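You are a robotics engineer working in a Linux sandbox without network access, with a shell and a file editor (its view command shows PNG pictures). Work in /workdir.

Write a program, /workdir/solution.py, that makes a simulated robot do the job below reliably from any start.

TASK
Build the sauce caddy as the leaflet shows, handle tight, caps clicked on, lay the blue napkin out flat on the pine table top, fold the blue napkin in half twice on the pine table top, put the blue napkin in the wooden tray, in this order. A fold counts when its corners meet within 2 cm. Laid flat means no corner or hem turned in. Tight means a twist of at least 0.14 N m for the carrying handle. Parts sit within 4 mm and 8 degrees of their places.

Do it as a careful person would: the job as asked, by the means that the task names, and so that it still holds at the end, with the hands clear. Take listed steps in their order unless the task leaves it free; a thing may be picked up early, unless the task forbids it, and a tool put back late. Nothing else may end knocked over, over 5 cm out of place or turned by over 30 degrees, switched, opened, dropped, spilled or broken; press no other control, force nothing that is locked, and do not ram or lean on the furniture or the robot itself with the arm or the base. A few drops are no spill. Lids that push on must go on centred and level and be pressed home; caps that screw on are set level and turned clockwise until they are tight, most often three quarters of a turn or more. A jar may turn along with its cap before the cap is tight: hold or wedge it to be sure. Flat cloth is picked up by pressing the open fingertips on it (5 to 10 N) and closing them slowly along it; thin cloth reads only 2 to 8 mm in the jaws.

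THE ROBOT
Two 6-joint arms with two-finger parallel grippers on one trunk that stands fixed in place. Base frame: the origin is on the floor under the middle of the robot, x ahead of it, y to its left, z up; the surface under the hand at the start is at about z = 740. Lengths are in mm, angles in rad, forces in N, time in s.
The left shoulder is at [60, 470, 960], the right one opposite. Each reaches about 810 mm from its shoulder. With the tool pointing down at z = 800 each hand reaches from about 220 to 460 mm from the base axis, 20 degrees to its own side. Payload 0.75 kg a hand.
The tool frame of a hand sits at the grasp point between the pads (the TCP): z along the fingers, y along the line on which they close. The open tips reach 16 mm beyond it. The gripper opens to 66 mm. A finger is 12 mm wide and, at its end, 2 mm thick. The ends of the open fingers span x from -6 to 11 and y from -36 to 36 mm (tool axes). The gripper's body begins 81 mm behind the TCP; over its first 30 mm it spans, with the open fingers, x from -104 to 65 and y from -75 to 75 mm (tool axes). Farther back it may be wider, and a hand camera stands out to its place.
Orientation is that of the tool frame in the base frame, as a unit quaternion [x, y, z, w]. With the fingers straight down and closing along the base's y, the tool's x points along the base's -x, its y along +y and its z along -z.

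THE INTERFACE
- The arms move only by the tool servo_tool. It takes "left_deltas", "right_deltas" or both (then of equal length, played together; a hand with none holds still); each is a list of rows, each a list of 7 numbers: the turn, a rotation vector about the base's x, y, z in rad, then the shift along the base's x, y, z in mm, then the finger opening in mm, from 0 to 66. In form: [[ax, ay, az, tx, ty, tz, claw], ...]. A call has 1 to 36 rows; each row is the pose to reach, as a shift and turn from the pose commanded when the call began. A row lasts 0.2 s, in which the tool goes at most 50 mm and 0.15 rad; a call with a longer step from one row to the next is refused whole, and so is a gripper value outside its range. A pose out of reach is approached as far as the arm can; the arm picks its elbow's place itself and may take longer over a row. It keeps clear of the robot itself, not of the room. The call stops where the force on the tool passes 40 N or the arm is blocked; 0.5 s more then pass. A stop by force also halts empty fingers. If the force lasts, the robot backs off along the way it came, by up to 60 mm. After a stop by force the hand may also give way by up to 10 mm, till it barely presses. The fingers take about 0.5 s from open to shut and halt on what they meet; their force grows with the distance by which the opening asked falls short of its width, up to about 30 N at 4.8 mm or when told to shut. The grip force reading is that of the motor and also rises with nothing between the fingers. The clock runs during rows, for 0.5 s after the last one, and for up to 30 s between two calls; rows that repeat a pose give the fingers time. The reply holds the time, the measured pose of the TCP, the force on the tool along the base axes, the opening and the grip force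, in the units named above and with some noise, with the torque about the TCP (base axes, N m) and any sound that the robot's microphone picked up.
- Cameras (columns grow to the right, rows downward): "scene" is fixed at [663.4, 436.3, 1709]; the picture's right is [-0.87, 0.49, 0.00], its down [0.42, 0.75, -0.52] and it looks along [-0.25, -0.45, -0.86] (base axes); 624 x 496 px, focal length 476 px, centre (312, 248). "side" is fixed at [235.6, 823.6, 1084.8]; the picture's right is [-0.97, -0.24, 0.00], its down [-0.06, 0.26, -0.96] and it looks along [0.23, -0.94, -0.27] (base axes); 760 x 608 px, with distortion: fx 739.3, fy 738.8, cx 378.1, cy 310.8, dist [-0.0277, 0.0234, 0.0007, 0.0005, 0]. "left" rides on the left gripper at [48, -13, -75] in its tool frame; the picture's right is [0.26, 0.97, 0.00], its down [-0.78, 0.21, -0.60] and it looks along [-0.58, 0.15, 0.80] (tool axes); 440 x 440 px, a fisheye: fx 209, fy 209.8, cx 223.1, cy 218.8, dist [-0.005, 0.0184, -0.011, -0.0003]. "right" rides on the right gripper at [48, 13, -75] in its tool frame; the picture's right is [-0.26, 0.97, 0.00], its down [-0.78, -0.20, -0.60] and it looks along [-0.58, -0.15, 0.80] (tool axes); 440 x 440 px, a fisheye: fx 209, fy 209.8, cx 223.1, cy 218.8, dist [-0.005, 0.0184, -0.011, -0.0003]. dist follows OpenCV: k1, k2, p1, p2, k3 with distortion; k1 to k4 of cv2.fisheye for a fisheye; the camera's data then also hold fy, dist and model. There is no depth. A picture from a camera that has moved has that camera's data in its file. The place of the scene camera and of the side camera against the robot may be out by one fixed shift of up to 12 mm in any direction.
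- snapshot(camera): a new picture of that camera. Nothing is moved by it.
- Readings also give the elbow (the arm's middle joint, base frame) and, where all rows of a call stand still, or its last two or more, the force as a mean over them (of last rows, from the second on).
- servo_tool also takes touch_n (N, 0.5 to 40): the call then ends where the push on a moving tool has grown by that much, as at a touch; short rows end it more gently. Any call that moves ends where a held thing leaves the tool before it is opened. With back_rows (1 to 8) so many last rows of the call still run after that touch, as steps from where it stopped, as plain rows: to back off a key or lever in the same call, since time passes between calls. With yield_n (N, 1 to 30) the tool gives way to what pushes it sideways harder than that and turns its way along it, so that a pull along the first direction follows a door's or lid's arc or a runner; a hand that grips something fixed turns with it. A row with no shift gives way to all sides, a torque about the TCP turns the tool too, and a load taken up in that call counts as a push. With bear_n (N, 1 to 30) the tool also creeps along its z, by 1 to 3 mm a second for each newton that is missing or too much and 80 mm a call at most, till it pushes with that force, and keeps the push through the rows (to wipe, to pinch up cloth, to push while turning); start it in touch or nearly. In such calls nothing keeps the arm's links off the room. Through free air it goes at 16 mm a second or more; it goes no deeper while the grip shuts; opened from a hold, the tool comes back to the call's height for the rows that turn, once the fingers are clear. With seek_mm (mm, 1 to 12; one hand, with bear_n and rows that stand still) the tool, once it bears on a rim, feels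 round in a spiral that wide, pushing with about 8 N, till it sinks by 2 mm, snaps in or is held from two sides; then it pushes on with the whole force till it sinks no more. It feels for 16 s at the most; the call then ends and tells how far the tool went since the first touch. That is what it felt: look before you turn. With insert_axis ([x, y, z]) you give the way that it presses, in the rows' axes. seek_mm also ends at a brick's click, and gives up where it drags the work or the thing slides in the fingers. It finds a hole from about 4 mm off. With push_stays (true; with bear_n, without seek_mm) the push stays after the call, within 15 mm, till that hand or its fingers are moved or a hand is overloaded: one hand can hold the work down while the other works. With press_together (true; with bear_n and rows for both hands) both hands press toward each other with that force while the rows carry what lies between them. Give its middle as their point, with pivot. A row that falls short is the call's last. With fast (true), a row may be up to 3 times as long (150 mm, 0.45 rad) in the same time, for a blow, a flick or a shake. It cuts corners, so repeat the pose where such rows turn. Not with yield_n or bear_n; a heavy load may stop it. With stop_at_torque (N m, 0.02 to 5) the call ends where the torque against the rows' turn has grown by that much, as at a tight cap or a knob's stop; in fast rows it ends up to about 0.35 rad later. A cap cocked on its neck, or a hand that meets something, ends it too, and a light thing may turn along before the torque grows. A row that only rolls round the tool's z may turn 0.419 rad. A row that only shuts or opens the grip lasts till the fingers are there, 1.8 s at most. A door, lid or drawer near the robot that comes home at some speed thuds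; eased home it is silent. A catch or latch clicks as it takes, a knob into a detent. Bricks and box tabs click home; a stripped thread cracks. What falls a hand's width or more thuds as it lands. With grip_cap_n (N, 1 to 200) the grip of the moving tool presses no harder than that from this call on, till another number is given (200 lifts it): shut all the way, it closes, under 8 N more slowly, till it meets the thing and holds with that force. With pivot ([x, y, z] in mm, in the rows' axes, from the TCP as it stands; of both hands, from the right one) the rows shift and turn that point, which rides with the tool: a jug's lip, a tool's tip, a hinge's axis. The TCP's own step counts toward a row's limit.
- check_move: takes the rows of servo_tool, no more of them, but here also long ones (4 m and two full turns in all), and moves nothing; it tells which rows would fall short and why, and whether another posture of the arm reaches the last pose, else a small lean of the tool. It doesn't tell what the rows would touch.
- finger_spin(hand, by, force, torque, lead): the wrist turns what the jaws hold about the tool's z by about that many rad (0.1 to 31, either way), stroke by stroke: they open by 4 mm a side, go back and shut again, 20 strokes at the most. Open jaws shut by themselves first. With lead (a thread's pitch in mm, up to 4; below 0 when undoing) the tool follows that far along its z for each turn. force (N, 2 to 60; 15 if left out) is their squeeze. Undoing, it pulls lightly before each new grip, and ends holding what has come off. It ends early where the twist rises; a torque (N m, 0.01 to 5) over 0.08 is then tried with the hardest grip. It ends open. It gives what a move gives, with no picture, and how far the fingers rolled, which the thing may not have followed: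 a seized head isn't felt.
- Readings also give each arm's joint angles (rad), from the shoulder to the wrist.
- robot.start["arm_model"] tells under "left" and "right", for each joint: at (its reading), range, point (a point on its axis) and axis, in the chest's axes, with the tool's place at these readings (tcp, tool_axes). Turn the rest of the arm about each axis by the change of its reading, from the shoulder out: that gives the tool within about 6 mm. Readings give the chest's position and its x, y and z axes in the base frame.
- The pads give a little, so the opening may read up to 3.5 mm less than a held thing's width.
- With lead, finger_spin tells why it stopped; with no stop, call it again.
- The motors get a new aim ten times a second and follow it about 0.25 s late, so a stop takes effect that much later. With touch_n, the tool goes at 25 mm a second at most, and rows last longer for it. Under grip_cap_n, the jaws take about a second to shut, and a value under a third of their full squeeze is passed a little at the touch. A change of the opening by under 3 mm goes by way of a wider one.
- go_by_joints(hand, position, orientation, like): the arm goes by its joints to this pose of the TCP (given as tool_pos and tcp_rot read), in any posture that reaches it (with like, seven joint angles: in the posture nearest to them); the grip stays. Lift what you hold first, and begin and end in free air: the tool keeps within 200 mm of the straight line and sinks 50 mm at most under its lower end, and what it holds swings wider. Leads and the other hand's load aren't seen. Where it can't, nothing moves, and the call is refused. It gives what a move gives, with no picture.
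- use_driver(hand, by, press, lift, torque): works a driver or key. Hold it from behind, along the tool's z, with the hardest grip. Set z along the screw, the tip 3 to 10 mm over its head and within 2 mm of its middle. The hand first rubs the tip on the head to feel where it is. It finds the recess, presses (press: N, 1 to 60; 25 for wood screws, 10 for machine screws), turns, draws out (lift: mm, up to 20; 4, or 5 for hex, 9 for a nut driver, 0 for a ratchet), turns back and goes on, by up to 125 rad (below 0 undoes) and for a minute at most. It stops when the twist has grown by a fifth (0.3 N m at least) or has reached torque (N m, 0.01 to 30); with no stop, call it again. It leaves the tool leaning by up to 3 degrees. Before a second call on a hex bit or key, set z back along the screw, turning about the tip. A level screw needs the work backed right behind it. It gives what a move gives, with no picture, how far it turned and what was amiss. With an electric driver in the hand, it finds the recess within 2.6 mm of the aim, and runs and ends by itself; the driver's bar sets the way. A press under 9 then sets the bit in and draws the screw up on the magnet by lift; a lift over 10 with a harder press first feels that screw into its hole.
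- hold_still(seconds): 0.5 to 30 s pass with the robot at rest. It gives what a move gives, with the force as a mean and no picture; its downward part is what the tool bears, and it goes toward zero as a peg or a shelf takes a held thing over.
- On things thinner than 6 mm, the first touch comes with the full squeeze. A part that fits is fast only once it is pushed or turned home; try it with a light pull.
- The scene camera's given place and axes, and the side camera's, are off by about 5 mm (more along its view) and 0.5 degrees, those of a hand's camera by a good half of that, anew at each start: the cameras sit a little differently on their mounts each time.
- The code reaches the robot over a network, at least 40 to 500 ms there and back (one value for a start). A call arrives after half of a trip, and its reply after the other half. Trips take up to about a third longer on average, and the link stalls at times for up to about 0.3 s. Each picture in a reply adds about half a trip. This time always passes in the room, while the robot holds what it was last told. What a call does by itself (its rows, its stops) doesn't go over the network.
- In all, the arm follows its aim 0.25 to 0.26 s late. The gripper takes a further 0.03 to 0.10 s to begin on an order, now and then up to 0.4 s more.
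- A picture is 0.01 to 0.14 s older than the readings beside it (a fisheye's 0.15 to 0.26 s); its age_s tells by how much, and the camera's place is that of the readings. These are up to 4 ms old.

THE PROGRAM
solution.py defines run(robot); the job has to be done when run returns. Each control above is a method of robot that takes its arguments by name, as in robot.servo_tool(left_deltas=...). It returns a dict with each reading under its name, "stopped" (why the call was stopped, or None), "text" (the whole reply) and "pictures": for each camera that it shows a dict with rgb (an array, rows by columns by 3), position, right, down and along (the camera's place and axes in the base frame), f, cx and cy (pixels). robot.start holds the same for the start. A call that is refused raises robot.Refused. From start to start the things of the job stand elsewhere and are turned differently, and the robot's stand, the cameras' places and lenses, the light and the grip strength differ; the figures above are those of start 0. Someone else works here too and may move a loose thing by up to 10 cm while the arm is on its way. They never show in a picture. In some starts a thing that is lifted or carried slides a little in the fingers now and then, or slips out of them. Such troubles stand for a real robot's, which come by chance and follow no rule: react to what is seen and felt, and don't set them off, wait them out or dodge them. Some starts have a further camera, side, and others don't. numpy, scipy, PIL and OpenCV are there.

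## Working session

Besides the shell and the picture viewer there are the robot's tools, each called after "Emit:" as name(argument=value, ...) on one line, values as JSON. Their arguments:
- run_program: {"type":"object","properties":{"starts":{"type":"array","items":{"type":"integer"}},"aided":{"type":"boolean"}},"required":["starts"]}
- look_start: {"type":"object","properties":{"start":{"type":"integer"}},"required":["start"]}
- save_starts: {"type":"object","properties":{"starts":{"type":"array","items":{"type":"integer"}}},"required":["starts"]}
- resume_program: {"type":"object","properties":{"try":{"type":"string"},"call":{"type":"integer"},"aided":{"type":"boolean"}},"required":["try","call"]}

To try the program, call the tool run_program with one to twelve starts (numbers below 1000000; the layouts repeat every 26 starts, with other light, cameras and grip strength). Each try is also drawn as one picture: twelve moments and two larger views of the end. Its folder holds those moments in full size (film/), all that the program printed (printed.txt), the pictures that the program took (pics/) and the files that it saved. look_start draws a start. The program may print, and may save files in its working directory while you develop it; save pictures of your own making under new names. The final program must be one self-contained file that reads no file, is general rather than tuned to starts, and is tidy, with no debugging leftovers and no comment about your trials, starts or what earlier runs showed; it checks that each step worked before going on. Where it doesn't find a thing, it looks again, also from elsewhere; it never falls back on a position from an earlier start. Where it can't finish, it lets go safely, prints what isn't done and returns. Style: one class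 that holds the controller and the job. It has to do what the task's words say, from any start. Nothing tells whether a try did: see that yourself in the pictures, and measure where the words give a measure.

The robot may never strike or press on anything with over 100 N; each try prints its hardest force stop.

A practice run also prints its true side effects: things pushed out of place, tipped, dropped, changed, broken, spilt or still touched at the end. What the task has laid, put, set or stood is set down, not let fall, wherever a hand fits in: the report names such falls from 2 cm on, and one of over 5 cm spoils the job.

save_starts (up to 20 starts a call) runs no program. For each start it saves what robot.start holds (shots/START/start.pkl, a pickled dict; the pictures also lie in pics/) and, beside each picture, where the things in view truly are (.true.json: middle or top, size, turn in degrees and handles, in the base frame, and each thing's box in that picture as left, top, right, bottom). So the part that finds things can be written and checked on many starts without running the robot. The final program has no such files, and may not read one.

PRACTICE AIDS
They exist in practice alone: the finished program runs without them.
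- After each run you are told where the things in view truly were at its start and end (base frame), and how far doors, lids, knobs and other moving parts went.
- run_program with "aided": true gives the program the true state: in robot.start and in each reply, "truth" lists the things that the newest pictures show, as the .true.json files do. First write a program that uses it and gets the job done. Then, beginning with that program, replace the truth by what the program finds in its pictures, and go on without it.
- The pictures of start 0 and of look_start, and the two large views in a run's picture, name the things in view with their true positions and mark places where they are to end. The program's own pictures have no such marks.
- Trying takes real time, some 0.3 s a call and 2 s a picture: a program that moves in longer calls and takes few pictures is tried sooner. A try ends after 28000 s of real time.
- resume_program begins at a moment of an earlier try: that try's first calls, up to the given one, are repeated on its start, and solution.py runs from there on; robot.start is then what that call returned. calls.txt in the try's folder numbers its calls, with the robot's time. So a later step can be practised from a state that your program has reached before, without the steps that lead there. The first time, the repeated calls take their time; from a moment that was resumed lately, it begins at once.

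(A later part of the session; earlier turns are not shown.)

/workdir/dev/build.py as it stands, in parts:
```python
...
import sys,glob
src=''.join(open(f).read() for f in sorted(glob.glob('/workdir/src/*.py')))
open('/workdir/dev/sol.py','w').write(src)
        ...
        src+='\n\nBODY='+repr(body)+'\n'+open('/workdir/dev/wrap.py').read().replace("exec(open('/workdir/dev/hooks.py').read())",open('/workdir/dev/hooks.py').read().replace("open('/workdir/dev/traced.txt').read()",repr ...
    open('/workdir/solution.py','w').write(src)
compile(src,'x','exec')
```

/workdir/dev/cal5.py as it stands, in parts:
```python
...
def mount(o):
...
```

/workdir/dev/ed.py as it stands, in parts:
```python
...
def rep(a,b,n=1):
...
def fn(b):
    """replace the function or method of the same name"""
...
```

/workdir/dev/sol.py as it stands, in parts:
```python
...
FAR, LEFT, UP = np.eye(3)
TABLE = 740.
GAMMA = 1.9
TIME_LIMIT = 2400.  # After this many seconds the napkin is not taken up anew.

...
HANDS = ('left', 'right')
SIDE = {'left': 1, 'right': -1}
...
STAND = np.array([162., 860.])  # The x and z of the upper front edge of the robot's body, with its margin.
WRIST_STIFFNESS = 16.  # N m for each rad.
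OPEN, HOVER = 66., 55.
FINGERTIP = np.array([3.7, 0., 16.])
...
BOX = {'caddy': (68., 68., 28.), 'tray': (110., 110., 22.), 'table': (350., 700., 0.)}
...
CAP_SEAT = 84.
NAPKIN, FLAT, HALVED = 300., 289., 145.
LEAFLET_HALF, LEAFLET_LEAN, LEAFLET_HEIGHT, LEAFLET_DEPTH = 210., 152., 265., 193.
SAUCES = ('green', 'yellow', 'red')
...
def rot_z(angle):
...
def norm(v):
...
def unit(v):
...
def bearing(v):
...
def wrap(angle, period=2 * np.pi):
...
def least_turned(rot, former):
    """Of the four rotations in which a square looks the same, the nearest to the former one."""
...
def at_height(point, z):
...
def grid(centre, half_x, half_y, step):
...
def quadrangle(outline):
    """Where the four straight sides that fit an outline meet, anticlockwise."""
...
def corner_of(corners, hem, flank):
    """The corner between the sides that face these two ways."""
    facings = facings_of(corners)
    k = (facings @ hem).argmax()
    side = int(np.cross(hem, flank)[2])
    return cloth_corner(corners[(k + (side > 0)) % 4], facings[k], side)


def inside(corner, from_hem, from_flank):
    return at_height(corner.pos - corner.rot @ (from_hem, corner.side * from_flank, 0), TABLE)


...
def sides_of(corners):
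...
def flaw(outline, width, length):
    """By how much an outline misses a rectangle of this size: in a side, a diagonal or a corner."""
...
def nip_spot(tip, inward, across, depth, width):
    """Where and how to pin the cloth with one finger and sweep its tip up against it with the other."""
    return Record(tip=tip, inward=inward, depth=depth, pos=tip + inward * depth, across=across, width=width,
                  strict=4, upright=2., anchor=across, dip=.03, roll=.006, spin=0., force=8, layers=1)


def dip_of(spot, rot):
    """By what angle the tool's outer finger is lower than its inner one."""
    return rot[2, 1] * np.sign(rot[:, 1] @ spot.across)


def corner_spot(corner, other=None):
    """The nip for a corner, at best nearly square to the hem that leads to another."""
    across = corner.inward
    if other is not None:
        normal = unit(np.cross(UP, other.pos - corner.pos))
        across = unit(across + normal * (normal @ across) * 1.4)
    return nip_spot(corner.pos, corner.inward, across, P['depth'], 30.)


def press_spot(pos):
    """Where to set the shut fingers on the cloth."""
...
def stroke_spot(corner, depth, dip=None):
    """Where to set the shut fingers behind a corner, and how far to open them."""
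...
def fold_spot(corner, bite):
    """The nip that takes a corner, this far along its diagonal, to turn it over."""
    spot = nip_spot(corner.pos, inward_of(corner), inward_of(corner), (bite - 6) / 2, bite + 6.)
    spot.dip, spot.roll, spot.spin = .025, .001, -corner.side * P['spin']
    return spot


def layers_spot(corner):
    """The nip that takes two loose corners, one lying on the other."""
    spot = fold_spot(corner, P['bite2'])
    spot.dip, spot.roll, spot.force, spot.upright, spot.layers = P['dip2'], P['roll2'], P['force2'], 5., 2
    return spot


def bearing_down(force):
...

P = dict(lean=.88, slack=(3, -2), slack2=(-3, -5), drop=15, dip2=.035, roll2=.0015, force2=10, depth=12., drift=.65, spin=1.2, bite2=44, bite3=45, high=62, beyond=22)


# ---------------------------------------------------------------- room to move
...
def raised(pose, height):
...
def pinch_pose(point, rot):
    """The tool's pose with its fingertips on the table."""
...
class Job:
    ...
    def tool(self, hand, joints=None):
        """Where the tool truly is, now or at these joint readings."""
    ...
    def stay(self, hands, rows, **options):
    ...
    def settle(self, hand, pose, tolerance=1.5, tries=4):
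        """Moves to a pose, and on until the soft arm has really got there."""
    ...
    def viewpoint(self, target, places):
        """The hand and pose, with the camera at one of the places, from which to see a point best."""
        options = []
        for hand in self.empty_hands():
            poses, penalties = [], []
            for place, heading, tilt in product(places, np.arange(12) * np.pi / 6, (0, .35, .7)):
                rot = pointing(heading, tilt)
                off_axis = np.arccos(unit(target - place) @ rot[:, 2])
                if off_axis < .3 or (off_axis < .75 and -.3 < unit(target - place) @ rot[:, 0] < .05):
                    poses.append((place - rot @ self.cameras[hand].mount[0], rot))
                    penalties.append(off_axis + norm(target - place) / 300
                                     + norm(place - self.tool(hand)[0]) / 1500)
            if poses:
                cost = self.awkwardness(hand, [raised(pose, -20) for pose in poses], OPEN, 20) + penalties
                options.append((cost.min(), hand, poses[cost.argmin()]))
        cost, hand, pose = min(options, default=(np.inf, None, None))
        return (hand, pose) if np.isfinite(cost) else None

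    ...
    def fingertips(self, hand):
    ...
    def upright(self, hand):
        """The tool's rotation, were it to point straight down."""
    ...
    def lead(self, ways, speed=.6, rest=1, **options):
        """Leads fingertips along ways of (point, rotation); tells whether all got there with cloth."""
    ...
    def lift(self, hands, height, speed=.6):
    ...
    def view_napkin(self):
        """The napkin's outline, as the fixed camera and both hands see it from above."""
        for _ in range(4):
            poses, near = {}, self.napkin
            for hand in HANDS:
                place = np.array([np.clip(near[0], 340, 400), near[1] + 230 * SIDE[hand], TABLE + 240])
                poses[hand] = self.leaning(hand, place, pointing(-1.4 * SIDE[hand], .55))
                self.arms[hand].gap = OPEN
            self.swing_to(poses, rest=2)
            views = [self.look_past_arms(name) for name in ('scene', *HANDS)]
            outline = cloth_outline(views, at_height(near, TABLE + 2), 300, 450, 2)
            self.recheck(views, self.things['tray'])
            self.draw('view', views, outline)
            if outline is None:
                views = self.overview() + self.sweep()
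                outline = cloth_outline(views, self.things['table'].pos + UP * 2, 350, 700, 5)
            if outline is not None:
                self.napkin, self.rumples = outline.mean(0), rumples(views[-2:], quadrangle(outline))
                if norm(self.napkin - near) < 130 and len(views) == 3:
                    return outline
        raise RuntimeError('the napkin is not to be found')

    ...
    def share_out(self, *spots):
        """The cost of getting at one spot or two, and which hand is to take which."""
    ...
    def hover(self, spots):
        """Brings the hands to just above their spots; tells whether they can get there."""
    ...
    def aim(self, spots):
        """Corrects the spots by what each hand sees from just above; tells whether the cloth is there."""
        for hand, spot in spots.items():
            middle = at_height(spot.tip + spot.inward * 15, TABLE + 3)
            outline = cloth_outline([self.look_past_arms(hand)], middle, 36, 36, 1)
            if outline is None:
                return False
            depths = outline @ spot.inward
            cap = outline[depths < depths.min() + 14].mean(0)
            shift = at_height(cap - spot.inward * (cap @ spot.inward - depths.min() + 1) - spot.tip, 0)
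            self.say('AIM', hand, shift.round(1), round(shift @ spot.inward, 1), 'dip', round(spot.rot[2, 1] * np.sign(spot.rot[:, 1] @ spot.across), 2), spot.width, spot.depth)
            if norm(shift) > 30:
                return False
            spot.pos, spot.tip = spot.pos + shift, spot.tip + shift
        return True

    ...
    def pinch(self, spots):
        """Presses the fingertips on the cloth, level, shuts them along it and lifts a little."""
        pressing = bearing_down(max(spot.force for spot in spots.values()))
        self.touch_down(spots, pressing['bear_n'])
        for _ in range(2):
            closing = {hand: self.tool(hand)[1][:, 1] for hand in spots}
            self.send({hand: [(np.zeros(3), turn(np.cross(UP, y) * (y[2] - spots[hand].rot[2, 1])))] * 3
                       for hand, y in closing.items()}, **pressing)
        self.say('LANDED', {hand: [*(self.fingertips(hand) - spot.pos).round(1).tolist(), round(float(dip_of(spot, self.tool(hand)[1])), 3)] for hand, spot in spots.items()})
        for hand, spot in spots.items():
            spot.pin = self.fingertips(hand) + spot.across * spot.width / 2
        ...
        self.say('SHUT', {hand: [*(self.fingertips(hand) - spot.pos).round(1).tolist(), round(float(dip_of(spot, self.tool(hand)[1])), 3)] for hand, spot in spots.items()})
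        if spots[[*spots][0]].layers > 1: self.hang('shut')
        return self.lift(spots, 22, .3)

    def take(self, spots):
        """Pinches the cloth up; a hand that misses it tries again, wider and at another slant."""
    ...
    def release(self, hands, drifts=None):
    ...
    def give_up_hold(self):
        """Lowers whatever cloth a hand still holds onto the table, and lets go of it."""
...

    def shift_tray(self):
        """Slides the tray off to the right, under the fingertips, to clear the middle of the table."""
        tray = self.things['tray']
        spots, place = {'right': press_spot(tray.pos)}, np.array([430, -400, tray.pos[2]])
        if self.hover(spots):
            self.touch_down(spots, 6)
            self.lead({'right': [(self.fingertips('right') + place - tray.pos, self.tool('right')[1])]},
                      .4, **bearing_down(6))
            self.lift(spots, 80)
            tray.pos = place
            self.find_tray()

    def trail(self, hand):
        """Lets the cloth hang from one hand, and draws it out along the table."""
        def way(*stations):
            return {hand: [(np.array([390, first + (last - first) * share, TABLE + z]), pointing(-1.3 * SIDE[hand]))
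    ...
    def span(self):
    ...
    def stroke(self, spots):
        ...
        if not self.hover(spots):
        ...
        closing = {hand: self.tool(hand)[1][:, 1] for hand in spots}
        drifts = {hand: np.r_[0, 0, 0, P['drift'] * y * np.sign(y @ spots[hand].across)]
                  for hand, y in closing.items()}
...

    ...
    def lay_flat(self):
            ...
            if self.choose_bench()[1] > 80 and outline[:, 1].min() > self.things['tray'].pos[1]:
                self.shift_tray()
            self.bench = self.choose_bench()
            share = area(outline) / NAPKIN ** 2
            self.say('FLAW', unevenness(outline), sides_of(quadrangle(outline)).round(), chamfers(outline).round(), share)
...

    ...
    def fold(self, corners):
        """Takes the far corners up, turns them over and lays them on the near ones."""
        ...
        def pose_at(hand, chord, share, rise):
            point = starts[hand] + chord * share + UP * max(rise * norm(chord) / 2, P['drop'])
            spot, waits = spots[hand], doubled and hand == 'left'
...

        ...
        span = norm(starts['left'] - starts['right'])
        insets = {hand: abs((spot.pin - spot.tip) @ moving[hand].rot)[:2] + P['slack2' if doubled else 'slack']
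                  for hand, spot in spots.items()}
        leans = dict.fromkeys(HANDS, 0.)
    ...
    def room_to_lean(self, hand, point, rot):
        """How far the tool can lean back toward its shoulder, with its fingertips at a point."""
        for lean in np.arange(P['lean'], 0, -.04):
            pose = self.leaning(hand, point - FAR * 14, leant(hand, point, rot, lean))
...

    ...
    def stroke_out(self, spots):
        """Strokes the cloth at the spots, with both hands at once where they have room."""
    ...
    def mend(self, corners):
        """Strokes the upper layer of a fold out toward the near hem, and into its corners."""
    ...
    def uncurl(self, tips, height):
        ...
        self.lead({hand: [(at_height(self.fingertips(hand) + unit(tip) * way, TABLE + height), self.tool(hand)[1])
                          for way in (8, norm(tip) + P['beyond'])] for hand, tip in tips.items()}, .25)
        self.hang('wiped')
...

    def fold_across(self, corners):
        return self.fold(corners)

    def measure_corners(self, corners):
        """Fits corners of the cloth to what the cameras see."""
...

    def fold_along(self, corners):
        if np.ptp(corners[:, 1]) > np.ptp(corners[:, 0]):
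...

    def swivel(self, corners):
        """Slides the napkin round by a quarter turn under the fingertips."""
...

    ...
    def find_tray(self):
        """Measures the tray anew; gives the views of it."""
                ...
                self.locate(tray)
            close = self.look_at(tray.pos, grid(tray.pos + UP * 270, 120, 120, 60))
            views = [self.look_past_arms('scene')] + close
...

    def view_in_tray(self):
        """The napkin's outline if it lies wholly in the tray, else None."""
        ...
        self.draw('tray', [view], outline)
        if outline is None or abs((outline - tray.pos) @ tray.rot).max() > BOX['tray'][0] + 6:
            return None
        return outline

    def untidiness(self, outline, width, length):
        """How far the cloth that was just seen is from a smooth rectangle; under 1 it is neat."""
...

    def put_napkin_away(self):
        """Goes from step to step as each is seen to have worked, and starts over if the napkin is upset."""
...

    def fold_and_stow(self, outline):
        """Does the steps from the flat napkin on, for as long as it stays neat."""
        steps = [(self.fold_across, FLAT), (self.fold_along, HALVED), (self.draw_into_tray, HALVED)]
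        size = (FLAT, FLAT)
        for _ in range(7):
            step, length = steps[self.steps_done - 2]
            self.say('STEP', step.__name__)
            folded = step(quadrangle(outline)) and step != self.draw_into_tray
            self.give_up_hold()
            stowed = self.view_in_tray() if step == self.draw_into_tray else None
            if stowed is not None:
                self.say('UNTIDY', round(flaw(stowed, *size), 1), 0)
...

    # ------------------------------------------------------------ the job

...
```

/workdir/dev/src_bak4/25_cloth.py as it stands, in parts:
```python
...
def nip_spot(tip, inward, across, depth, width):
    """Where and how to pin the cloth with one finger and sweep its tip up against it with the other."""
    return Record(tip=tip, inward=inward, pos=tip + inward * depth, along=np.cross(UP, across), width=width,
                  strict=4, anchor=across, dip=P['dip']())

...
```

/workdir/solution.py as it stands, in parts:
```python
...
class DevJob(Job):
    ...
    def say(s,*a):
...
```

View /workdir/v/a.png

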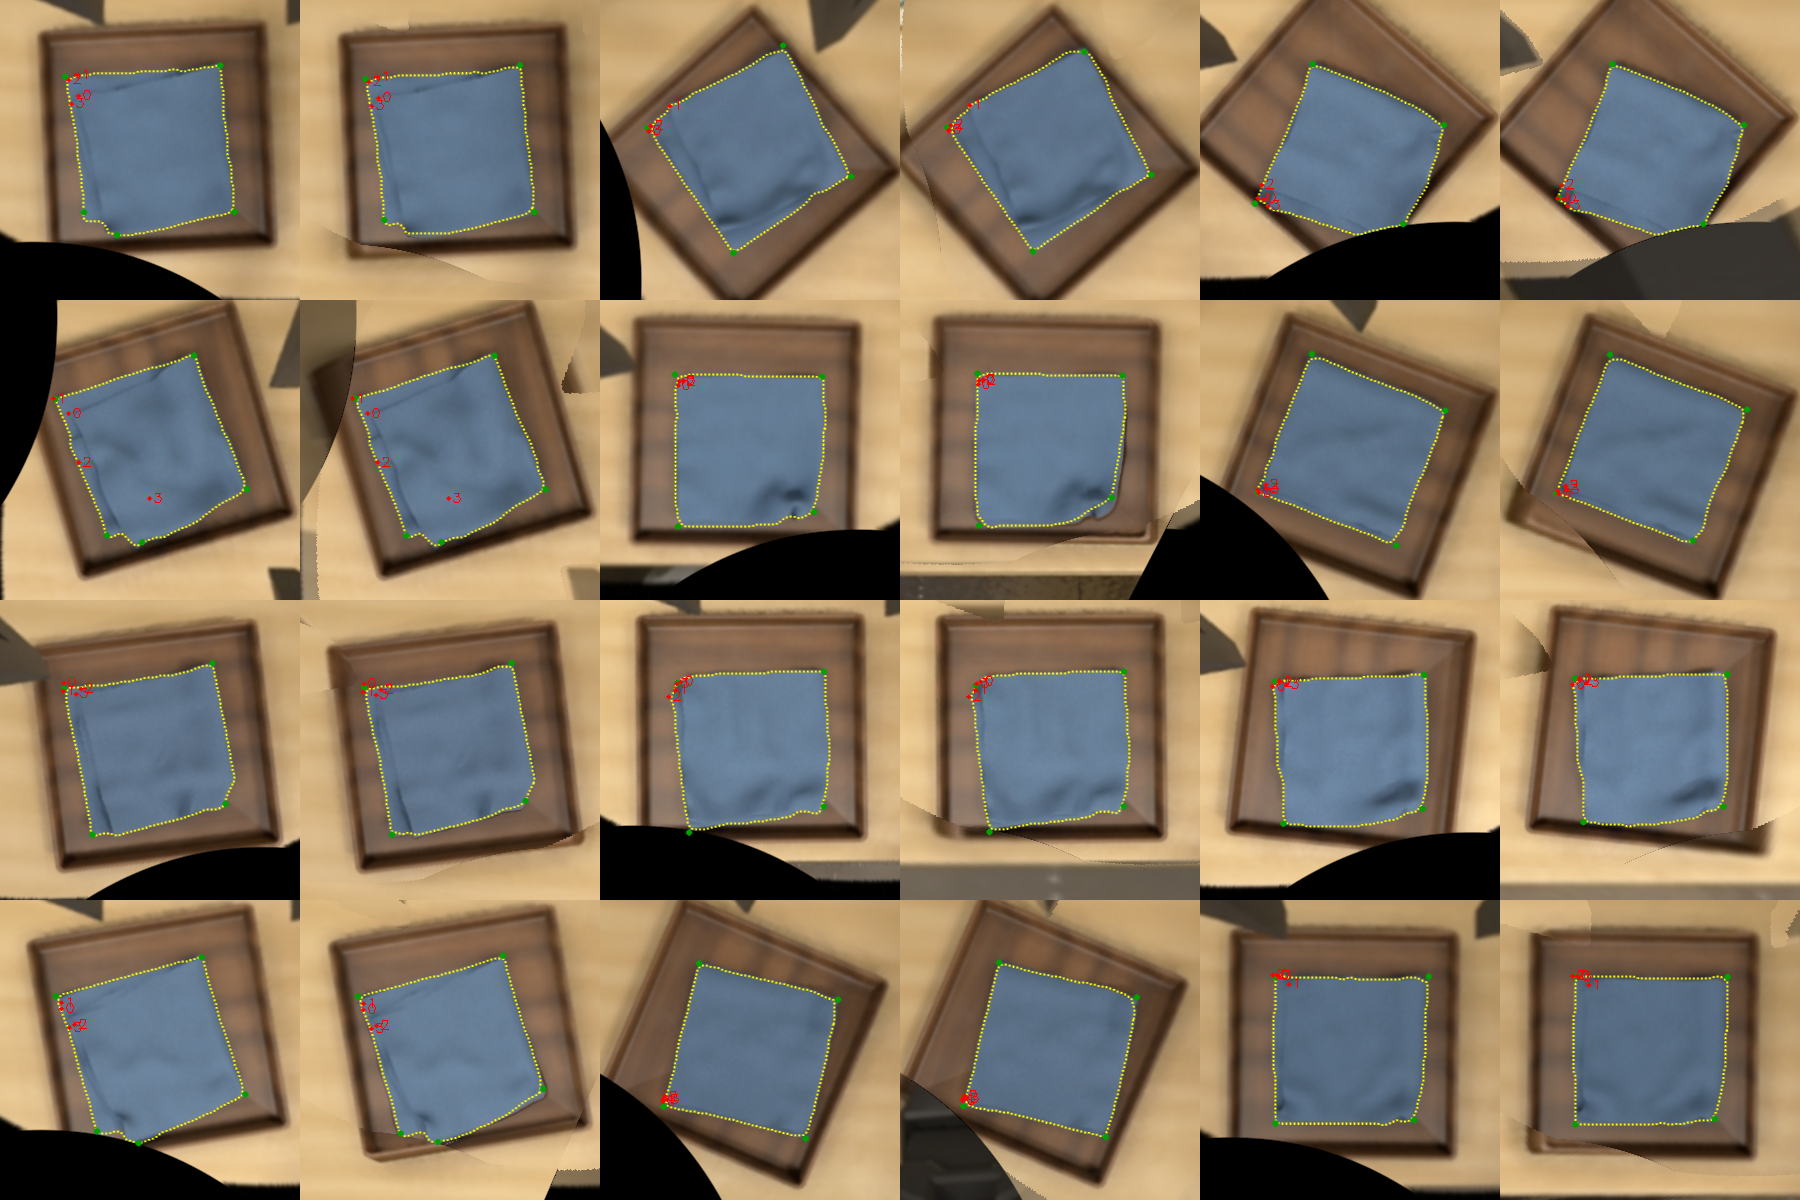

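```bash
cd /workdir/dev; cat > e2.py <<'E'
from ed import *
rep("WRIST_STIFFNESS = 16.  # N m for each rad.\n","")
rep("TIME_LIMIT = 2400.  # After this many seconds the napkin is not taken up anew.","TIME_LIMIT = 2300.  # After this many seconds the napkin is not taken up anew.")
span("\n\nP = dict(",None,"\n\n")
span("def dip_of(","def corner_spot(","")
rep("across, P['depth'], 30.)","across, 12., 30.)")
rep("-corner.side * P['spin']","-1.2 * corner.side")
rep("fold_spot(corner, P['bite2'])","fold_spot(corner, 44)")
rep("P['dip2'], P['roll2'], P['force2'], 5., 2",".035, .0015, 10, 5., 2")
rep("P['drift']",".65")
rep("P['lean']",".88")
rep("P['beyond']","22")
rep("P['drop']","RELEASE_HEIGHT",2)
rep("NAPKIN, FLAT, HALVED = 300., 289., 145.\n","NAPKIN, FLAT, HALVED = 300., 289., 145.  # The napkin's side: stretched, lying flat, folded.\nRELEASE_HEIGHT = 15.  # How high over the table the fingertips end a fold.\n")
rep('''        insets = {hand: abs((spot.pin - spot.tip) @ moving[hand].rot)[:2] + P['slack2' if doubled else 'slack']
''','''        slack = (-3, -5) if doubled else (3, -2)
        insets = {hand: abs((spot.pin - spot.tip) @ moving[hand].rot)[:2] + slack
''')
rep("inward=inward, depth=depth, pos=","inward=inward, pos=")
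rep(", 'dip', round(spot.rot[2, 1] * np.sign(spot.rot[:, 1] @ spot.across), 2), spot.width, spot.depth)",")")
rep(", round(float(dip_of(spot, self.tool(hand)[1])), 3)]","]",2)
rep("        if spots[[*spots][0]].layers > 1: self.hang('shut')\n","")
rep("    side = int(np.cross(hem, flank)[2])\n","    side = 1 if np.cross(hem, flank)[2] > 0 else -1\n")
rep('''def inside(corner,''','''def corner_toward(corners, way):
    """The corner that points most nearly this way."""
    return corner_of(corners, *[rot_z(bearing(way) + angle)[:, 0] for angle in (np.pi / 4, -np.pi / 4)])


def inside(corner,''')
rep('''                place = np.array([np.clip(near[0], 340, 400), near[1] + 230 * SIDE[hand], TABLE + 240])
''','''                beside = SIDE[hand] * max(SIDE[hand] * near[1] + 230, -100)
                place = np.array([np.clip(near[0], 340, 400), beside, TABLE + 240])
''')
rep('''                off_axis = np.arccos(unit(target - place) @ rot[:, 2])
                if off_axis < .3 or (off_axis < .75 and -.3 < unit(target - place) @ rot[:, 0] < .05):
                    poses.append((place - rot @ self.cameras[hand].mount[0], rot))
                    penalties.append(off_axis + norm(target - place) / 300
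''','''                ray = unit(target - place) @ rot
                off_axis = np.arccos(ray[2])
                if off_axis < .3 or (off_axis < .75 and -.3 < ray[0] < .05):
                    poses.append((place - rot @ self.cameras[hand].mount[0], rot))
                    penalties.append(off_axis + 2 * abs(ray[0] + .07) + norm(target - place) / 300
''')
rep("grid(tray.pos + UP * 270, 120, 120, 60)","grid(tray.pos + UP * 290, 120, 120, 40)")
fn('''
    def shift_tray(self):
        """Pins the napkin down, and slides the tray off to the right to clear the middle of the table."""
        tray = self.things['tray']
        pin, push = {'left': press_spot(self.napkin)}, {'right': press_spot(tray.pos - LEFT * 60)}
        place = np.array([430, -400, tray.pos[2]])
        if self.hover({**pin, **push}):
            self.touch_down(pin, 18, push_stays=True)
            self.touch_down(push, 6)
            self.lead({'right': [(self.fingertips('right') + place - tray.pos, self.tool('right')[1])]},
                      .25, **bearing_down(6))
            self.lift(HANDS, 110)
            tray.pos = place
            self.find_tray()
''')
fn('''
    def touch_down(self, spots, force, **options):
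        for hand, spot in spots.items():
            self.settle(hand, raised(pinch_pose(spot.pos, spot.rot), 8), 2.)
        self.stay(spots, 6, **bearing_down(force), **options)
''')
rep('''                self.shift_tray()
''','''                self.shift_tray()
                outline = self.view_napkin()
''')
span("    def fold_across(","    def measure_corners(","")
span("    def fold_along(","    def swivel(","")
fn('''
    def draw_into_tray(self, corner):
        """Takes the folded napkin by its closed corner and draws it, low, over a corner of the tray."""
        self.find_tray()
        hand, tray, spot = 'right', self.things['tray'], fold_spot(corner, 45)
        toward = rot_z(bearing(tray.pos - self.bench - FAR * 60))
        entry = least_turned(tray.rot @ rot_z(np.pi / 4), toward)[:, 0]
        spot.spin = wrap(bearing(entry) - bearing(-spot.inward))
        if not self.take({hand: spot}):
            return
        start, rim = at_height(self.fingertips(hand), TABLE), tray.pos - entry * 120
        curve = CubicHermiteSpline((0, 1), (start, rim), norm(rim - start) * np.array([-spot.inward, entry]))
        hold = rot_z(-bearing(-spot.inward)) @ self.upright(hand)
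        way = [(curve(t) + UP * min(62, 300 * t), rot_z(bearing(curve(t, 1))) @ hold)
               for t in np.linspace(0, 1, 9)[1:]]
        onward = [(tray.pos + entry * x + UP * z, way[-1][1]) for x, z in ((0, 72), (50, 55), (72, 18))]
        if self.lead({hand: way}, .4) and self.lead({hand: onward[:1]}, .3) and self.lead({hand: onward[1:]}, .3):
            self.release([hand], {hand: np.r_[0, 0, 0, -entry / 2]})
''')
span("    def untidiness(","    def put_napkin_away(",'''    def upset(self, outline, width, length):
        """Tells whether the cloth that was just seen is far from a smooth rectangle of this size."""
        self.say('UNTIDY', round(flaw(outline, width, length), 1), round(self.rumples, 2))
        return flaw(outline, width, length) > 22 or self.rumples > .27

    def touch_up(self, outline, length):
        """Strokes the rumples out of a fresh fold; gives its outline if it is neat then, else None."""
        rounds, tolerance, shade = (3, 13, .23) if length == FLAT else (1, 21, .17)
        before = np.inf
        for _ in range(rounds):
            self.say('UNTIDY', round(flaw(outline, HALVED, length), 1), round(self.rumples, 2))
            if not .15 < self.rumples < before or flaw(outline, HALVED, length) > tolerance + 8:
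                break
            before = self.rumples
            self.mend(quadrangle(outline))
            outline = self.view_napkin()
        self.say('UNTIDY', round(flaw(outline, HALVED, length), 1), round(self.rumples, 2), sides_of(quadrangle(outline)).round())
        return outline if flaw(outline, HALVED, length) < tolerance and self.rumples < shade else None

    def halve(self, outline, length):
        """Folds the napkin along a crease of this length; gives its outline if that worked, else None."""
        for _ in range(3):
            self.say('STEP', 'fold_across' if length == FLAT else 'fold_along')
            if length == HALVED and np.ptp(outline[:, 1]) > np.ptp(outline[:, 0]):
                self.swivel(quadrangle(outline))
                outline = self.view_napkin()
            folded = self.fold(quadrangle(outline))
            self.give_up_hold()
            outline = self.view_napkin()
            if folded:
                return self.touch_up(outline, length)
            if self.upset(outline, length, FLAT):
                break
        return None

    def stow(self, outline):
        """Puts the folded napkin in the tray; tells whether it is seen to lie neatly there."""
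        closed = FAR - LEFT
        for _ in range(3):
            self.say('STEP', 'draw_into_tray')
            self.draw_into_tray(corner_toward(quadrangle(outline), closed))
            hold = self.fingertips('right')
            self.give_up_hold()
            outline = self.view_in_tray()
            if outline is not None:
                self.napkin = outline.mean(0)
                return self.square_up(corner_toward(quadrangle(outline), self.napkin - hold))
            outline = self.view_napkin()
            closed = hold - self.napkin
            if self.upset(outline, HALVED, HALVED):
                break
        return False

    def square_up(self, corner):
        """Strokes the loose corners together in the tray; tells whether no layer juts out then."""
        self.stroke_out(self.share_out(stroke_spot(corner, 52, -.07))[1])
        outline = self.view_in_tray()
        return (outline is not None and flaw(outline, HALVED, HALVED) < 21
                and sides_of(quadrangle(outline)).max() < HALVED + 15)

''')
span("    def fold_and_stow(","    # ------------------------------------------------------------ the job",'''    def fold_and_stow(self, outline):
        """Does the steps from the flat napkin on, for as long as it stays neat."""
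        for length in (FLAT, HALVED):
            outline = self.halve(outline, length)
            if outline is None:
                return
            self.steps_done += 1
        if self.stow(outline):
            self.steps_done += 1

''')
rep('''        if outline is None or abs((outline - tray.pos) @ tray.rot).max() > BOX['tray'][0] + 6:
            return None
''','''        if outline is None or abs((outline - tray.pos) @ tray.rot).max() > BOX['tray'][0] + 6:
            return None
        self.say('UNTIDY', round(flaw(outline, HALVED, HALVED), 1), sides_of(quadrangle(outline)).max().round())
''')
import re,glob
for f in glob.glob('/workdir/src/*.py'):
    s=open(f).read();open(f,'w').write(re.sub(r"(?m)^ *self\.hang\(.*\n","",s))
E
python3 e2.py; python3 - <<'E'
s=open('/workdir/dev/build.py').read()
s=s.replace("    open('/workdir/solution.py','w')","    else: src=__import__('re').sub(r'(?m)^ *self\\.(say|draw|hang)\\(.*\\n','',src)\n    open('/workdir/solution.py','w')")
open('/workdir/dev/build.py','w').write(s)
E
python3 build.py; grep -n "P\[" sol.py; cat traced.txt; cat smoke.py; cat q3.py | head -60; cat ../src/20_vision.py
```

```text
route way_up examine pick set_down look_at fit lower locate seated pinch spread trail hover fold take_by_tip give_up_hold make_room free_hands swivel take
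 smooth_hem
 mend shake_out
shift_tray draw_into_tray
"""smoke.py RUN : plays solution.py against a recorded run till they part"""
import sys,os,runpy,tempfile
from replay import *
d=tempfile.mkdtemp();rb=Replay('/workdir/runs/'+sys.argv[1],int(sys.argv[2]) if len(sys.argv)>2 else None);os.chdir(d)
try:runpy.run_path('/workdir/solution.py')['run'](rb)
except End as e:print('parted at',e)
if os.path.exists('log.txt'):print(''.join(open('log.txt').readlines()[-4:]))
from q import *
import sol

def F(n):
    j=fake('079_start8',n);j.measure_corners=lambda c:[0,0,0];j.layer_left_lying=lambda *a:0;j.say=lambda *a:a[0] in('INSETS','TILT','MISS') and print(*a)
    ap=j.follow
    def f(tr,*a,**k):
        if len(tr)>1:print('      apart',round(min(999,j.apart(tr))),'clear',[int(j.clearance(h,t,30.).min()) for h,t in tr.items()],'q4',[abs(np.array(t)[:,3]).max().round(1) for t in tr.values()])
        return ap(tr,*a,**k)
    j.follow=f;return j
j=F(220);print(j.fold_across(box(270,560,-165,125)))
j=F(233);print(j.fold_along(box(265,555,-3,142)))
# ---------------------------------------------------------------- pictures

def lens(view, x, y):
    k = view.dist
    r2 = np.minimum(x * x + y * y, 1)
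    gain = 1 + r2 * (k[0] + r2 * (k[1] + r2 * k[4]))
    return np.stack([x * gain + 2 * k[2] * x * y + k[3] * (r2 + 2 * x * x),
                     y * gain + 2 * k[3] * x * y + k[2] * (r2 + 2 * y * y)], -1)


def fisheye_gain(view, angle):
    return np.polyval(np.r_[view.dist[3::-1], 1], np.minimum(angle * angle, 1.7))


def project(view, points):
    local = (np.asarray(points, float) - view.pos) @ view.rot
    if view.fisheye:
        radius = np.hypot(local[..., 0], local[..., 1]) + 1e-9
        angle = np.arctan2(radius, local[..., 2])
        plane = local[..., :2] * (angle * fisheye_gain(view, angle) / radius)[..., None]
    else:
        depth = np.maximum(local[..., 2], 1)
        plane = lens(view, local[..., 0] / depth, local[..., 1] / depth)
    return plane * view.focal + view.centre


def rays(view, pixels):
    plane = (np.asarray(pixels, float) - view.centre) / view.focal
    if view.fisheye:
        angle = radius = norm(plane)[..., None] + 1e-9
        for _ in range(5):
            angle = radius / fisheye_gain(view, angle)
        local = np.concatenate([plane * np.sin(angle) / radius, np.cos(angle)], -1)
    else:
        ideal = plane
        for _ in range(5):
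            ideal = ideal + plane - lens(view, ideal[..., 0], ideal[..., 1])
        local = unit(np.concatenate([ideal, np.ones_like(ideal[..., :1])], -1))
    return local @ view.rot.T


def sample(image, pixels):
    """The image's values at these pixels, scaled to 0..1; 0 outside it."""
    flat = np.clip(pixels, -9, 9999).astype(np.float32).reshape(-1, 2)
    padded = np.zeros(((len(flat) // 256 + 1) * 256, 2), np.float32)
    padded[:len(flat)] = flat
    values = cv2.remap(image, padded.reshape(-1, 256, 2), None, cv2.INTER_LINEAR)
    values = values.reshape(-1, *image.shape[2:])[:len(flat)]
    return values.reshape(np.shape(pixels)[:-1] + image.shape[2:]) / np.float32(255)


def ramp(x, zero, one):
    return np.clip((x - zero) / (one - zero), 0, 1)


def smoothed(rgb):
    return cv2.GaussianBlur(rgb.astype(np.float32), (0, 0), .7) + 4


def pine_colour(rgb):
    """The table's colour, which serves as a camera's white balance."""
    image = smoothed(rgb)
    warm, cool = np.log(image[..., 0] / image[..., 1]), np.log(image[..., 2] / image[..., 1])
    wood = (warm > .05) & (warm < .55) & (cool < -.3) & (cool > -.85) & (image[..., 1] > 70)
    return np.median(image[wood], 0) if wood.sum() > 500 else np.array([190., 148., 92.])


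def colour_maps(rgb, pine):
    """How much each pixel looks like each material, 0..255."""
    red, green, blue = cv2.split(np.log(smoothed(rgb) / pine.astype(np.float32)))
    a, b = red - green, blue - green
    maps = dict(
        red=ramp(a, .42, .6),
        green=ramp(a, -.3, -.5) * ramp(b, .35, .15),
        yellow=ramp(b, -.3, -.55) * ramp(a, -.2, -.1) * ramp(a, .35, .25),
        blue=ramp(b - a, .8, 1.05) * ramp(b, .4, .55) * ramp(a, -.3, -.45),
        brown=(ramp(a + .35 * b, .04, .09) * ramp(a, -.1, -.04) * ramp(a, .6, .48)
               * ramp(green, -.15, -.35)),
        white=ramp(b, .09, .2) * ramp(b - a, 1, .8) * ramp(green, -1, -.75) * ramp(a, .05, -.03),
        dark=ramp(red, -.85, -1.15) * ramp(a, .04, -.02) * ramp(a, -.5, -.4) * ramp(b - a, 1, .85),
        pine=ramp(abs(a), .14, .08) * ramp(abs(b + .03), .28, .18) * ramp(green, -.9, -.7))
    # Toward its outline a glossy part mirrors the table, and only a tint of its own colour is left.
    maps.update({'red tint': ramp(a, .2, .48) * ramp(b, -.5, -.35),
                 'green tint': ramp(a + b, -.18, -.5) * ramp(a, -.07, -.2),
                 'yellow tint': ramp(b, -.2, -.5) * ramp(a, -.2, -.1) * ramp(a, .35, .25)})
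    maps['bare'] = ramp(b - a, .65, .2)
    maps['cloth'] = cv2.dilate(maps['blue'], np.ones((5, 5))) * (1 - maps['bare'])
    for colour in SAUCES:
        maps[colour + ' tint'] = np.maximum(maps[colour], maps[colour + ' tint'])
    return {name: (value * 255).astype(np.uint8) for name, value in maps.items()}


def blank_out(mask, pixels, margin):
    """Clears the hull of these pixels in a mask."""
    hull = cv2.convexHull(np.clip(pixels, -2000, 2000).astype(np.int32))
    cv2.fillConvexPoly(mask, hull, 0)
    cv2.polylines(mask, [hull], True, 0, 2 * margin)


def finger_pieces(gap):
    """Convex clouds of points, in the tool frame, that cover the two fingers."""
    sections = np.array([(16, -1.5, 9, 0, 2), (-24, -16, 17, 3.5, 19), (-33, -19, 25, 4.5, 25),
                         (-45, -24, 29, 5, 28), (-72, -27, 27, 5, 28)])
    for side, (a, b) in product((-1, 1), zip(sections, sections[1:])):
        yield np.array([(x, side * (gap / 2 + y), z) for z, x0, x1, y0, y1 in np.linspace(a, b, 3)
                        for x, y in product(np.linspace(x0, x1, 3), np.linspace(y0, y1, 3))])


# ---------------------------------------------------------------- finding things

def resting(thing, place, yaw):
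    """The pose of a round thing that stands, or lies fallen, with its foot over a place."""
    lowest = min(z * np.cos(thing.fall) - radius * np.sin(thing.fall) for radius, z in PROFILE[thing.kind])
    return place - UP * lowest, rot_z(yaw) @ rot_y(thing.fall)


def template(thing):
    """Points within and just outside a thing's outline; x faces the camera if it stands and is round."""
    kind = thing.kind
    if thing.fall:
        radii, heights = np.transpose(PROFILE[kind][4 if kind == 'handle' else 0:])
        along = np.interp((.3, .1, .5, .7, .9), (0, 1), heights[[0, -1]])
        sections = list(zip(np.interp(along, heights, radii), along))
        inside = [(0, y * radius, z) for radius, z in sections for y in (0, -.6, .6)]
        outside = [(0, y * (1.3 * radius + 8), z) for radius, z in sections for y in (-1, 1)]
        outside += [(0, y, z) for y in (-6, 6) for z in (heights[0] - 20, heights[-1] + 12)]
        pos, rot = resting(thing, np.zeros(3), 0)
        return inside @ rot.T + pos, outside @ rot.T + pos
    if kind == 'leaflet':
        slope = np.array([LEAFLET_LEAN, 0, LEAFLET_HEIGHT])
        across = np.linspace(15 - LEAFLET_HALF, LEAFLET_HALF - 15, 9)
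        inside = [slope * .05 + (0, y, 0) for y in across]
        inside += [slope * t + (0, y, 0) for t in (.15, .3, .45, .6) for y in across[[0, -1]]]
        outside = [(-14, y, 0) for y in across]
        outside += [(x, y * (LEAFLET_HALF + 18), z) for x, z in ((4, 0), (8, 12), (14, 24))
                    for y in (-1, 1)]
        return np.array(inside), np.array(outside, float)
    if kind in BOX:
        half_x, half_y, top = BOX[kind]
        edge = np.array([rot_z(k * np.pi / 2) @ (1, t, 0)
                         for k in range(4) for t in np.linspace(-.9, .9, 5)])
        margin = {'caddy': 9, 'tray': 12, 'table': 18}[kind]
        inside = edge * (half_x - margin, half_y - margin, 0) + UP * top * .7
        outside = edge * (half_x + 2 * margin, half_y + 2 * margin, 0) + UP * top / 2
        return np.vstack([(25, 0, top / 2), inside]), outside
    if kind == 'handle':
        return np.vstack([UP * 128, ring(9, 123, 6), ring(9, 134, 6)]), np.vstack(
            [ring(23, 128, 4)[1::2], ring(23, 116, 8)[[1, 7]], ring(23, 140, 8)[3:6]])
    radius, top = {'bottle': (22.5, 80), 'cap': (16, 14), 'salt': (22.5, 72)}[kind]
    inside = [UP * top / 2] + [ring(radius - 6, top * t, 6) for t in (.2, .5, .85)]
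    outside = [ring(radius + 8, top * t, 4)[1::2] for t in (.3, .8)]
    outside += [ring(radius + 8, -2, 8)[[7, 0, 1]], ring(radius + 8, top + 10, 8)[3:6]]
    return np.vstack(inside), np.vstack(outside)


def contrast(view, thing, places, yaw):
    """How well the thing stands out at each place, and how far the view can tell."""
    inside, outside = template(thing)
    points = np.vstack([inside, outside])
    if thing.kind in PROFILE and not thing.fall:
        toward = unit((view.pos - places) * (1, 1, 0))
        axes = np.stack([toward, np.cross(UP, toward), np.broadcast_to(UP, toward.shape)], 1)
    else:
        axes = rot_z(yaw).T
    pixels = project(view, places[:, None] + points @ axes)
    seen = sample({'table': view.free, 'leaflet': view.open}.get(thing.kind, view.real), pixels)
    like = sample(view.maps[thing.colour], pixels)
    if thing.kind == 'leaflet':
        like = (like + 1 - sample(view.maps['pine'], pixels)) / 2
    parts = slice(len(inside)), slice(len(inside), None)
    inner, outer = [(like * seen)[:, part].sum(1) / (seen[:, part].sum(1) + .5) for part in parts]
    share = np.minimum(*[seen[:, part].mean(1) for part in parts])
    detail = ramp(view.focal[0] / norm(places - view.pos), .15, .6)
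    return inner - 1.3 * outer, ramp(share, .1 if thing.kind == 'table' else .35, .85) * detail


def search(views, thing, places, yaws=(0.,)):
    """The place and yaw at which the views together show the thing best, with a score."""
    if thing.kind not in ('table', 'leaflet'):
        core = places + template(thing)[0][0]
        votes = sum(sample(np.minimum(view.maps[thing.colour], view.real), project(view, core))
                    for view in views)
        places = places[votes >= .35 * votes.max()]
    best = (-np.inf, None, None)
    for yaw in yaws:
        scores, weights = np.array([contrast(view, thing, places, yaw)
                                    for view in views]).transpose(1, 0, 2)
        total = (scores * weights).sum(0) / (weights.sum(0) + .04 + .04 * len(views))
        if total.max() > best[0]:
            best = (float(total.max()), places[total.argmax()].copy(), yaw)
    return best


def brassiness(view, pos, rot):
    """How much yellower the middle of the caddy's -y side is than its ends, and how well it is seen."""
    half, _, top = BOX['caddy']
    patches = np.array([[(x + dx, -half, top / 2 + dz) for dx in (-9, -3, 3, 9) for dz in (-3, 0, 3)]
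                        for x in (-36, -6, 6, 36)]) @ rot.T + pos
    pixels, sight = project(view, patches), view.pos - patches[1, 0]
    colours = sample(view.smooth, pixels).mean(1) + .015
    yellow = np.log(colours[:, 1] / colours[:, 2])
    rows = -top * view.focal[0] * (sight @ rot[:, 1]) / (sight @ sight)
    clear = min(sample(view.open, pixels).mean(1).min(),
                sample(view.maps['brown'], pixels[[0, 3]]).mean(1).min())
    return yellow[1:3].min() - yellow[[0, 3]].max(), ramp(rows, 2, 7) * ramp(clear, .4, .8)


# ---------------------------------------------------------------- measuring things

def round_outline(profile, eye):
    """Points, tangents and outward normals along a round thing's outline, seen from eye."""
    knots = np.array([(0, profile[0][1]), *profile, (0, profile[-1][1])], float)
    steps = np.diff(knots, axis=0)
    lengths = norm(steps)
    out, up = steps[:, 1] / lengths, -steps[:, 0] / lengths
    distance = np.hypot(eye[0], eye[1]) + 1e-6
    angles = (np.arange(40) + .5) * np.pi / 20
    facing = (out[:, None] * (distance * np.cos(angles) - knots[:-1, :1])
              + (up * (eye[2] - knots[:-1, 1]))[:, None])
    rows = []
    for i in range(1, len(knots) - 1):
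        if steps[i - 1, 0] * steps[i, 1] > steps[i - 1, 1] * steps[i, 0]:
            rows += [(*knots[i], angle, 0, 0, 1, out[i - 1] + out[i], up[i - 1] + up[i])
                     for angle in angles[facing[i - 1] * facing[i] < 0]
                     ][::max(1, int(18 / knots[i, 0]))]
        if abs(out[i]) > 1e-6:
            cosine = (knots[i, 0] - up[i] * (eye[2] - knots[i, 1]) / out[i]) / distance
            count = int(lengths[i] / 3) if abs(cosine) < 1 else 0
            rows += [(*(knots[i] + steps[i] * (j + .5) / count), side * np.arccos(cosine),
                      *steps[i] / lengths[i], 0, out[i], up[i])
                     for j in range(count) for side in (-1, 1)]
    radius, z, angle, along_r, along_z, around, out_r, out_z = np.array(rows).T
    c, s = np.cos(angle + bearing(eye)), np.sin(angle + bearing(eye))
    points = np.c_[radius * c, radius * s, z]
    tangents = np.c_[along_r * c - around * s, along_r * s + around * c, along_z]
    normals = unit(np.cross(tangents, points - eye))
    normals *= np.sign((normals * np.c_[out_r * c, out_r * s, out_z]).sum(1))[:, None]
    beside = points + normals * .8
    sight = beside[:, None] + unit(beside - eye)[:, None] * (
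        np.linspace(-1.1, 1.1, 111)[:, None] * knots[-1, 1])
    body = np.interp(sight[..., 2], knots[:, 1] + 1e-6 * np.arange(len(knots)), knots[:, 0])
    clear = (norm(sight[..., :2]) >= body).all(1)
    return points[clear], tangents[clear], normals[clear]


def box_outline(size, eye):
    parts = []
    for k in range(4):
        normal, tangent, _ = rot_z(k * np.pi / 2).T
        reach, half = size[k % 2], size[1 - k % 2]
        along = np.linspace(-.92, .92, int(20 + half / 8))[:, None] * half
        points = normal * reach + along * tangent + UP * (0 if eye @ normal > reach else size[2])
        parts.append([points, np.tile(tangent, along.shape), np.tile(normal, along.shape)])
    return np.concatenate(parts, 1)


def outlines(thing, eye):
    """The thing's edges as (points, tangents, normals, material within), in its own frame."""
    if thing.kind in PROFILE:
        edge = np.array(round_outline(PROFILE[thing.kind], eye))
        if thing.fitted:
            edge = edge[:, edge[0, :, 2] + thing.pos[2] > TABLE + BOX['caddy'][2] + 2]
        if thing.kind == 'handle':
            knob = edge[0, :, 2] > 113
            return [(*edge[:, knob], 'brown'), (*edge[:, ~knob], None)]
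        return [(*edge, None if thing.kind == 'salt' else thing.colour + ' tint')]
    if thing.kind == 'corner':
        hem, flank = np.array([1., 0, 0]), np.array([0., thing.side, 0])
        return [(np.outer(np.linspace(-12, -length, 20), along), np.tile(along, (20, 1)),
                 np.tile(outward, (20, 1)), thing.colour)
                for along, outward, length in ((flank, hem, 90), (hem, flank, 70))]
    edge = box_outline(BOX[thing.kind], eye)
    if thing.kind == 'table':
        edge = edge[:, edge[2, :, 0] < .5]
    found = [(*edge, thing.colour)]
    if thing.kind == 'caddy':
        spokes = ring(1, 0, 32)
        found += [(spokes * WELL_RADIUS + (x * WELL_OFFSET, y * WELL_OFFSET, BOX['caddy'][2]),
                   np.cross(UP, spokes), spokes, 'well') for x, y in WELL_OF.values()]
    return found


def trace(view, thing, edge, reach):
    """Finds an expected edge within reach pixels; returns its sighting."""
    local, tangents, normals, material = edge
    points = local @ thing.rot.T + thing.pos
    pixels = project(view, points)
    across = unit((project(view, points + tangents @ thing.rot.T * .2) - pixels)[:, ::-1] * (1, -1))
    outward = project(view, points + normals @ thing.rot.T * .2) - pixels
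    across *= np.sign((outward * across).sum(1))[:, None]
    offsets = np.arange(-reach - 2.5, reach + 2.6, .5)
    lines = pixels[:, None] + across[:, None] * offsets[:, None]
    colours, free = sample(view.smooth, lines), sample(view.free, lines)
    light = colours.mean(2)
    slope = norm(colours[:, 6:-4] - colours[:, 4:-6])
    score = slope / (light[:, 5:-5] + .08)
    if material == 'finger':
        score *= (light[:, 10:] > 1.3 * light[:, :-10]) * sample(view.maps['dark'], lines)[:, :-10]
        free[:] = 1
    elif material == 'well':
        wood = sample(view.maps['brown'], lines)
        score *= (light[:, 7:-3] > light[:, 3:-7]) * wood[:, 10:] * wood[:, :-10]
    elif material:
        like = sample(view.maps[material], lines)
        score = np.sqrt(score) * .4 * np.clip(like[:, :-10] - like[:, 10:], 0, 1)
    offsets = offsets[5:-5]
    peak = np.zeros_like(slope, bool)
    peak[:, 2:-2] = (slope[:, 2:-2] >= slope[:, 1:-3]) & (slope[:, 2:-2] >= slope[:, 3:-1])
    score = score * peak * np.exp(-.5 * (offsets / reach) ** 2)
    row, best = np.arange(len(local)), score.argmax(1).clip(2, len(offsets) - 3)
    linear = colours ** GAMMA
    before, middle, after = [norm(linear[row, best + k + 2] - linear[row, best + k]) for k in (2, 4, 6)]
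    shift = offsets[best] + np.clip(
        .5 * (before - after) / np.minimum(before - 2 * middle + after, -1e-6), -.9, .9)
    good = ((score[row, best] > .04) & (free[row, best + 1] > .99) & (free[row, best + 9] > .99)
            & (free[:, free.shape[1] // 2] > .99) & ((points - view.pos) @ view.rot[:, 2] > 10))
    return Record(view=view, thing=thing, points=local[good], across=across[good],
                  pixels=(pixels + across * shift[:, None])[good],
                  expected=int((free[:, free.shape[1] // 2] > .99).sum()))


def unknown(sigma):
    """Values to be estimated, each expected within its sigma of zero."""
    return Record(value=np.zeros(len(sigma)), sigma=np.array(sigma, float))


def displaced(pose, twist):
    return compose(pose, (twist[3:], turn(twist[:3])))


def on_table(thing):
    """How far a fit may turn and shift a thing that stands on the table."""
    return [0, 0, .2 * (thing.kind in ('caddy', 'tray') or thing.fall > 0), 30, 30, 0]


def loosen(thing, sigma, frame=None):
    """Lets a fit turn and shift the thing about a frame (a level one at its foot by default)."""
    frame = frame or (thing.pos, np.eye(3))
    within = compose(invert(frame), (thing.pos, thing.rot))
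    change = unknown(np.maximum(sigma, 1e-5))
    thing.unknowns = [change]
    thing.pose = lambda: compose(displaced(frame, change.value), within)
    return change


def sensitivity(frame, columns, size):
    """Updates a view's or a thing's pose; returns how it turns and shifts with the unknowns."""
    frame.pos, frame.rot = frame.pose()
    result = np.zeros((6, size))
    for block in frame.unknowns:
        for i, column in enumerate(columns.get(id(block), ())):
            block.value[i] += 1e-5
            pos, rot = frame.pose()
            block.value[i] -= 1e-5
            spin = rot @ frame.rot.T
            result[:, column] = np.r_[spin[2, 1], spin[0, 2], spin[1, 0], pos - frame.pos] / 1e-5
    return result


def misfit(sighting, shift=0.):
    points = sighting.points @ sighting.thing.rot.T + sighting.thing.pos + shift
    return ((project(sighting.view, points) - sighting.pixels) * sighting.across).sum(1)


def adjust(sightings, blocks, noise, rounds=4):
    """Robust least squares: fits the blocks of unknowns to the sightings."""
    sigma = np.concatenate([block.sigma for block in blocks])
    ends = np.cumsum([len(block.sigma) for block in blocks])
    columns = {id(b): np.arange(end - len(b.sigma), end) for b, end in zip(blocks, ends)}
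    frames = {id(frame): frame for s in sightings for frame in (s.view, s.thing)}
    for tolerance in np.geomspace(2 * noise, .7 * noise, rounds):
        moves = {key: sensitivity(frame, columns, len(sigma)) for key, frame in frames.items()}
        normal = np.diag(sigma ** -2.)
        gradient = np.concatenate([block.value for block in blocks]) / sigma ** 2
        for s in sightings:
            error = misfit(s)
            pull = np.stack([misfit(s, step) - error for step in np.eye(3) * .01], 1) / .01
            points = s.points @ s.thing.rot.T + s.thing.pos
            rows = np.c_[np.cross(points - s.thing.pos, pull), pull,
                         -np.cross(points - s.view.pos, pull), -pull]
            weighted = rows.T / (1 + (error / tolerance) ** 2) ** 2 / noise ** 2
            chain = np.vstack([moves[id(s.thing)], moves[id(s.view)]])
            normal += chain.T @ (weighted @ rows) @ chain
            gradient += chain.T @ (weighted @ error)
        step = np.linalg.solve(normal, gradient)
        for block in blocks:
            block.value -= step[columns[id(block)]]
    for frame in frames.values():
        frame.pos, frame.rot = frame.pose()
```

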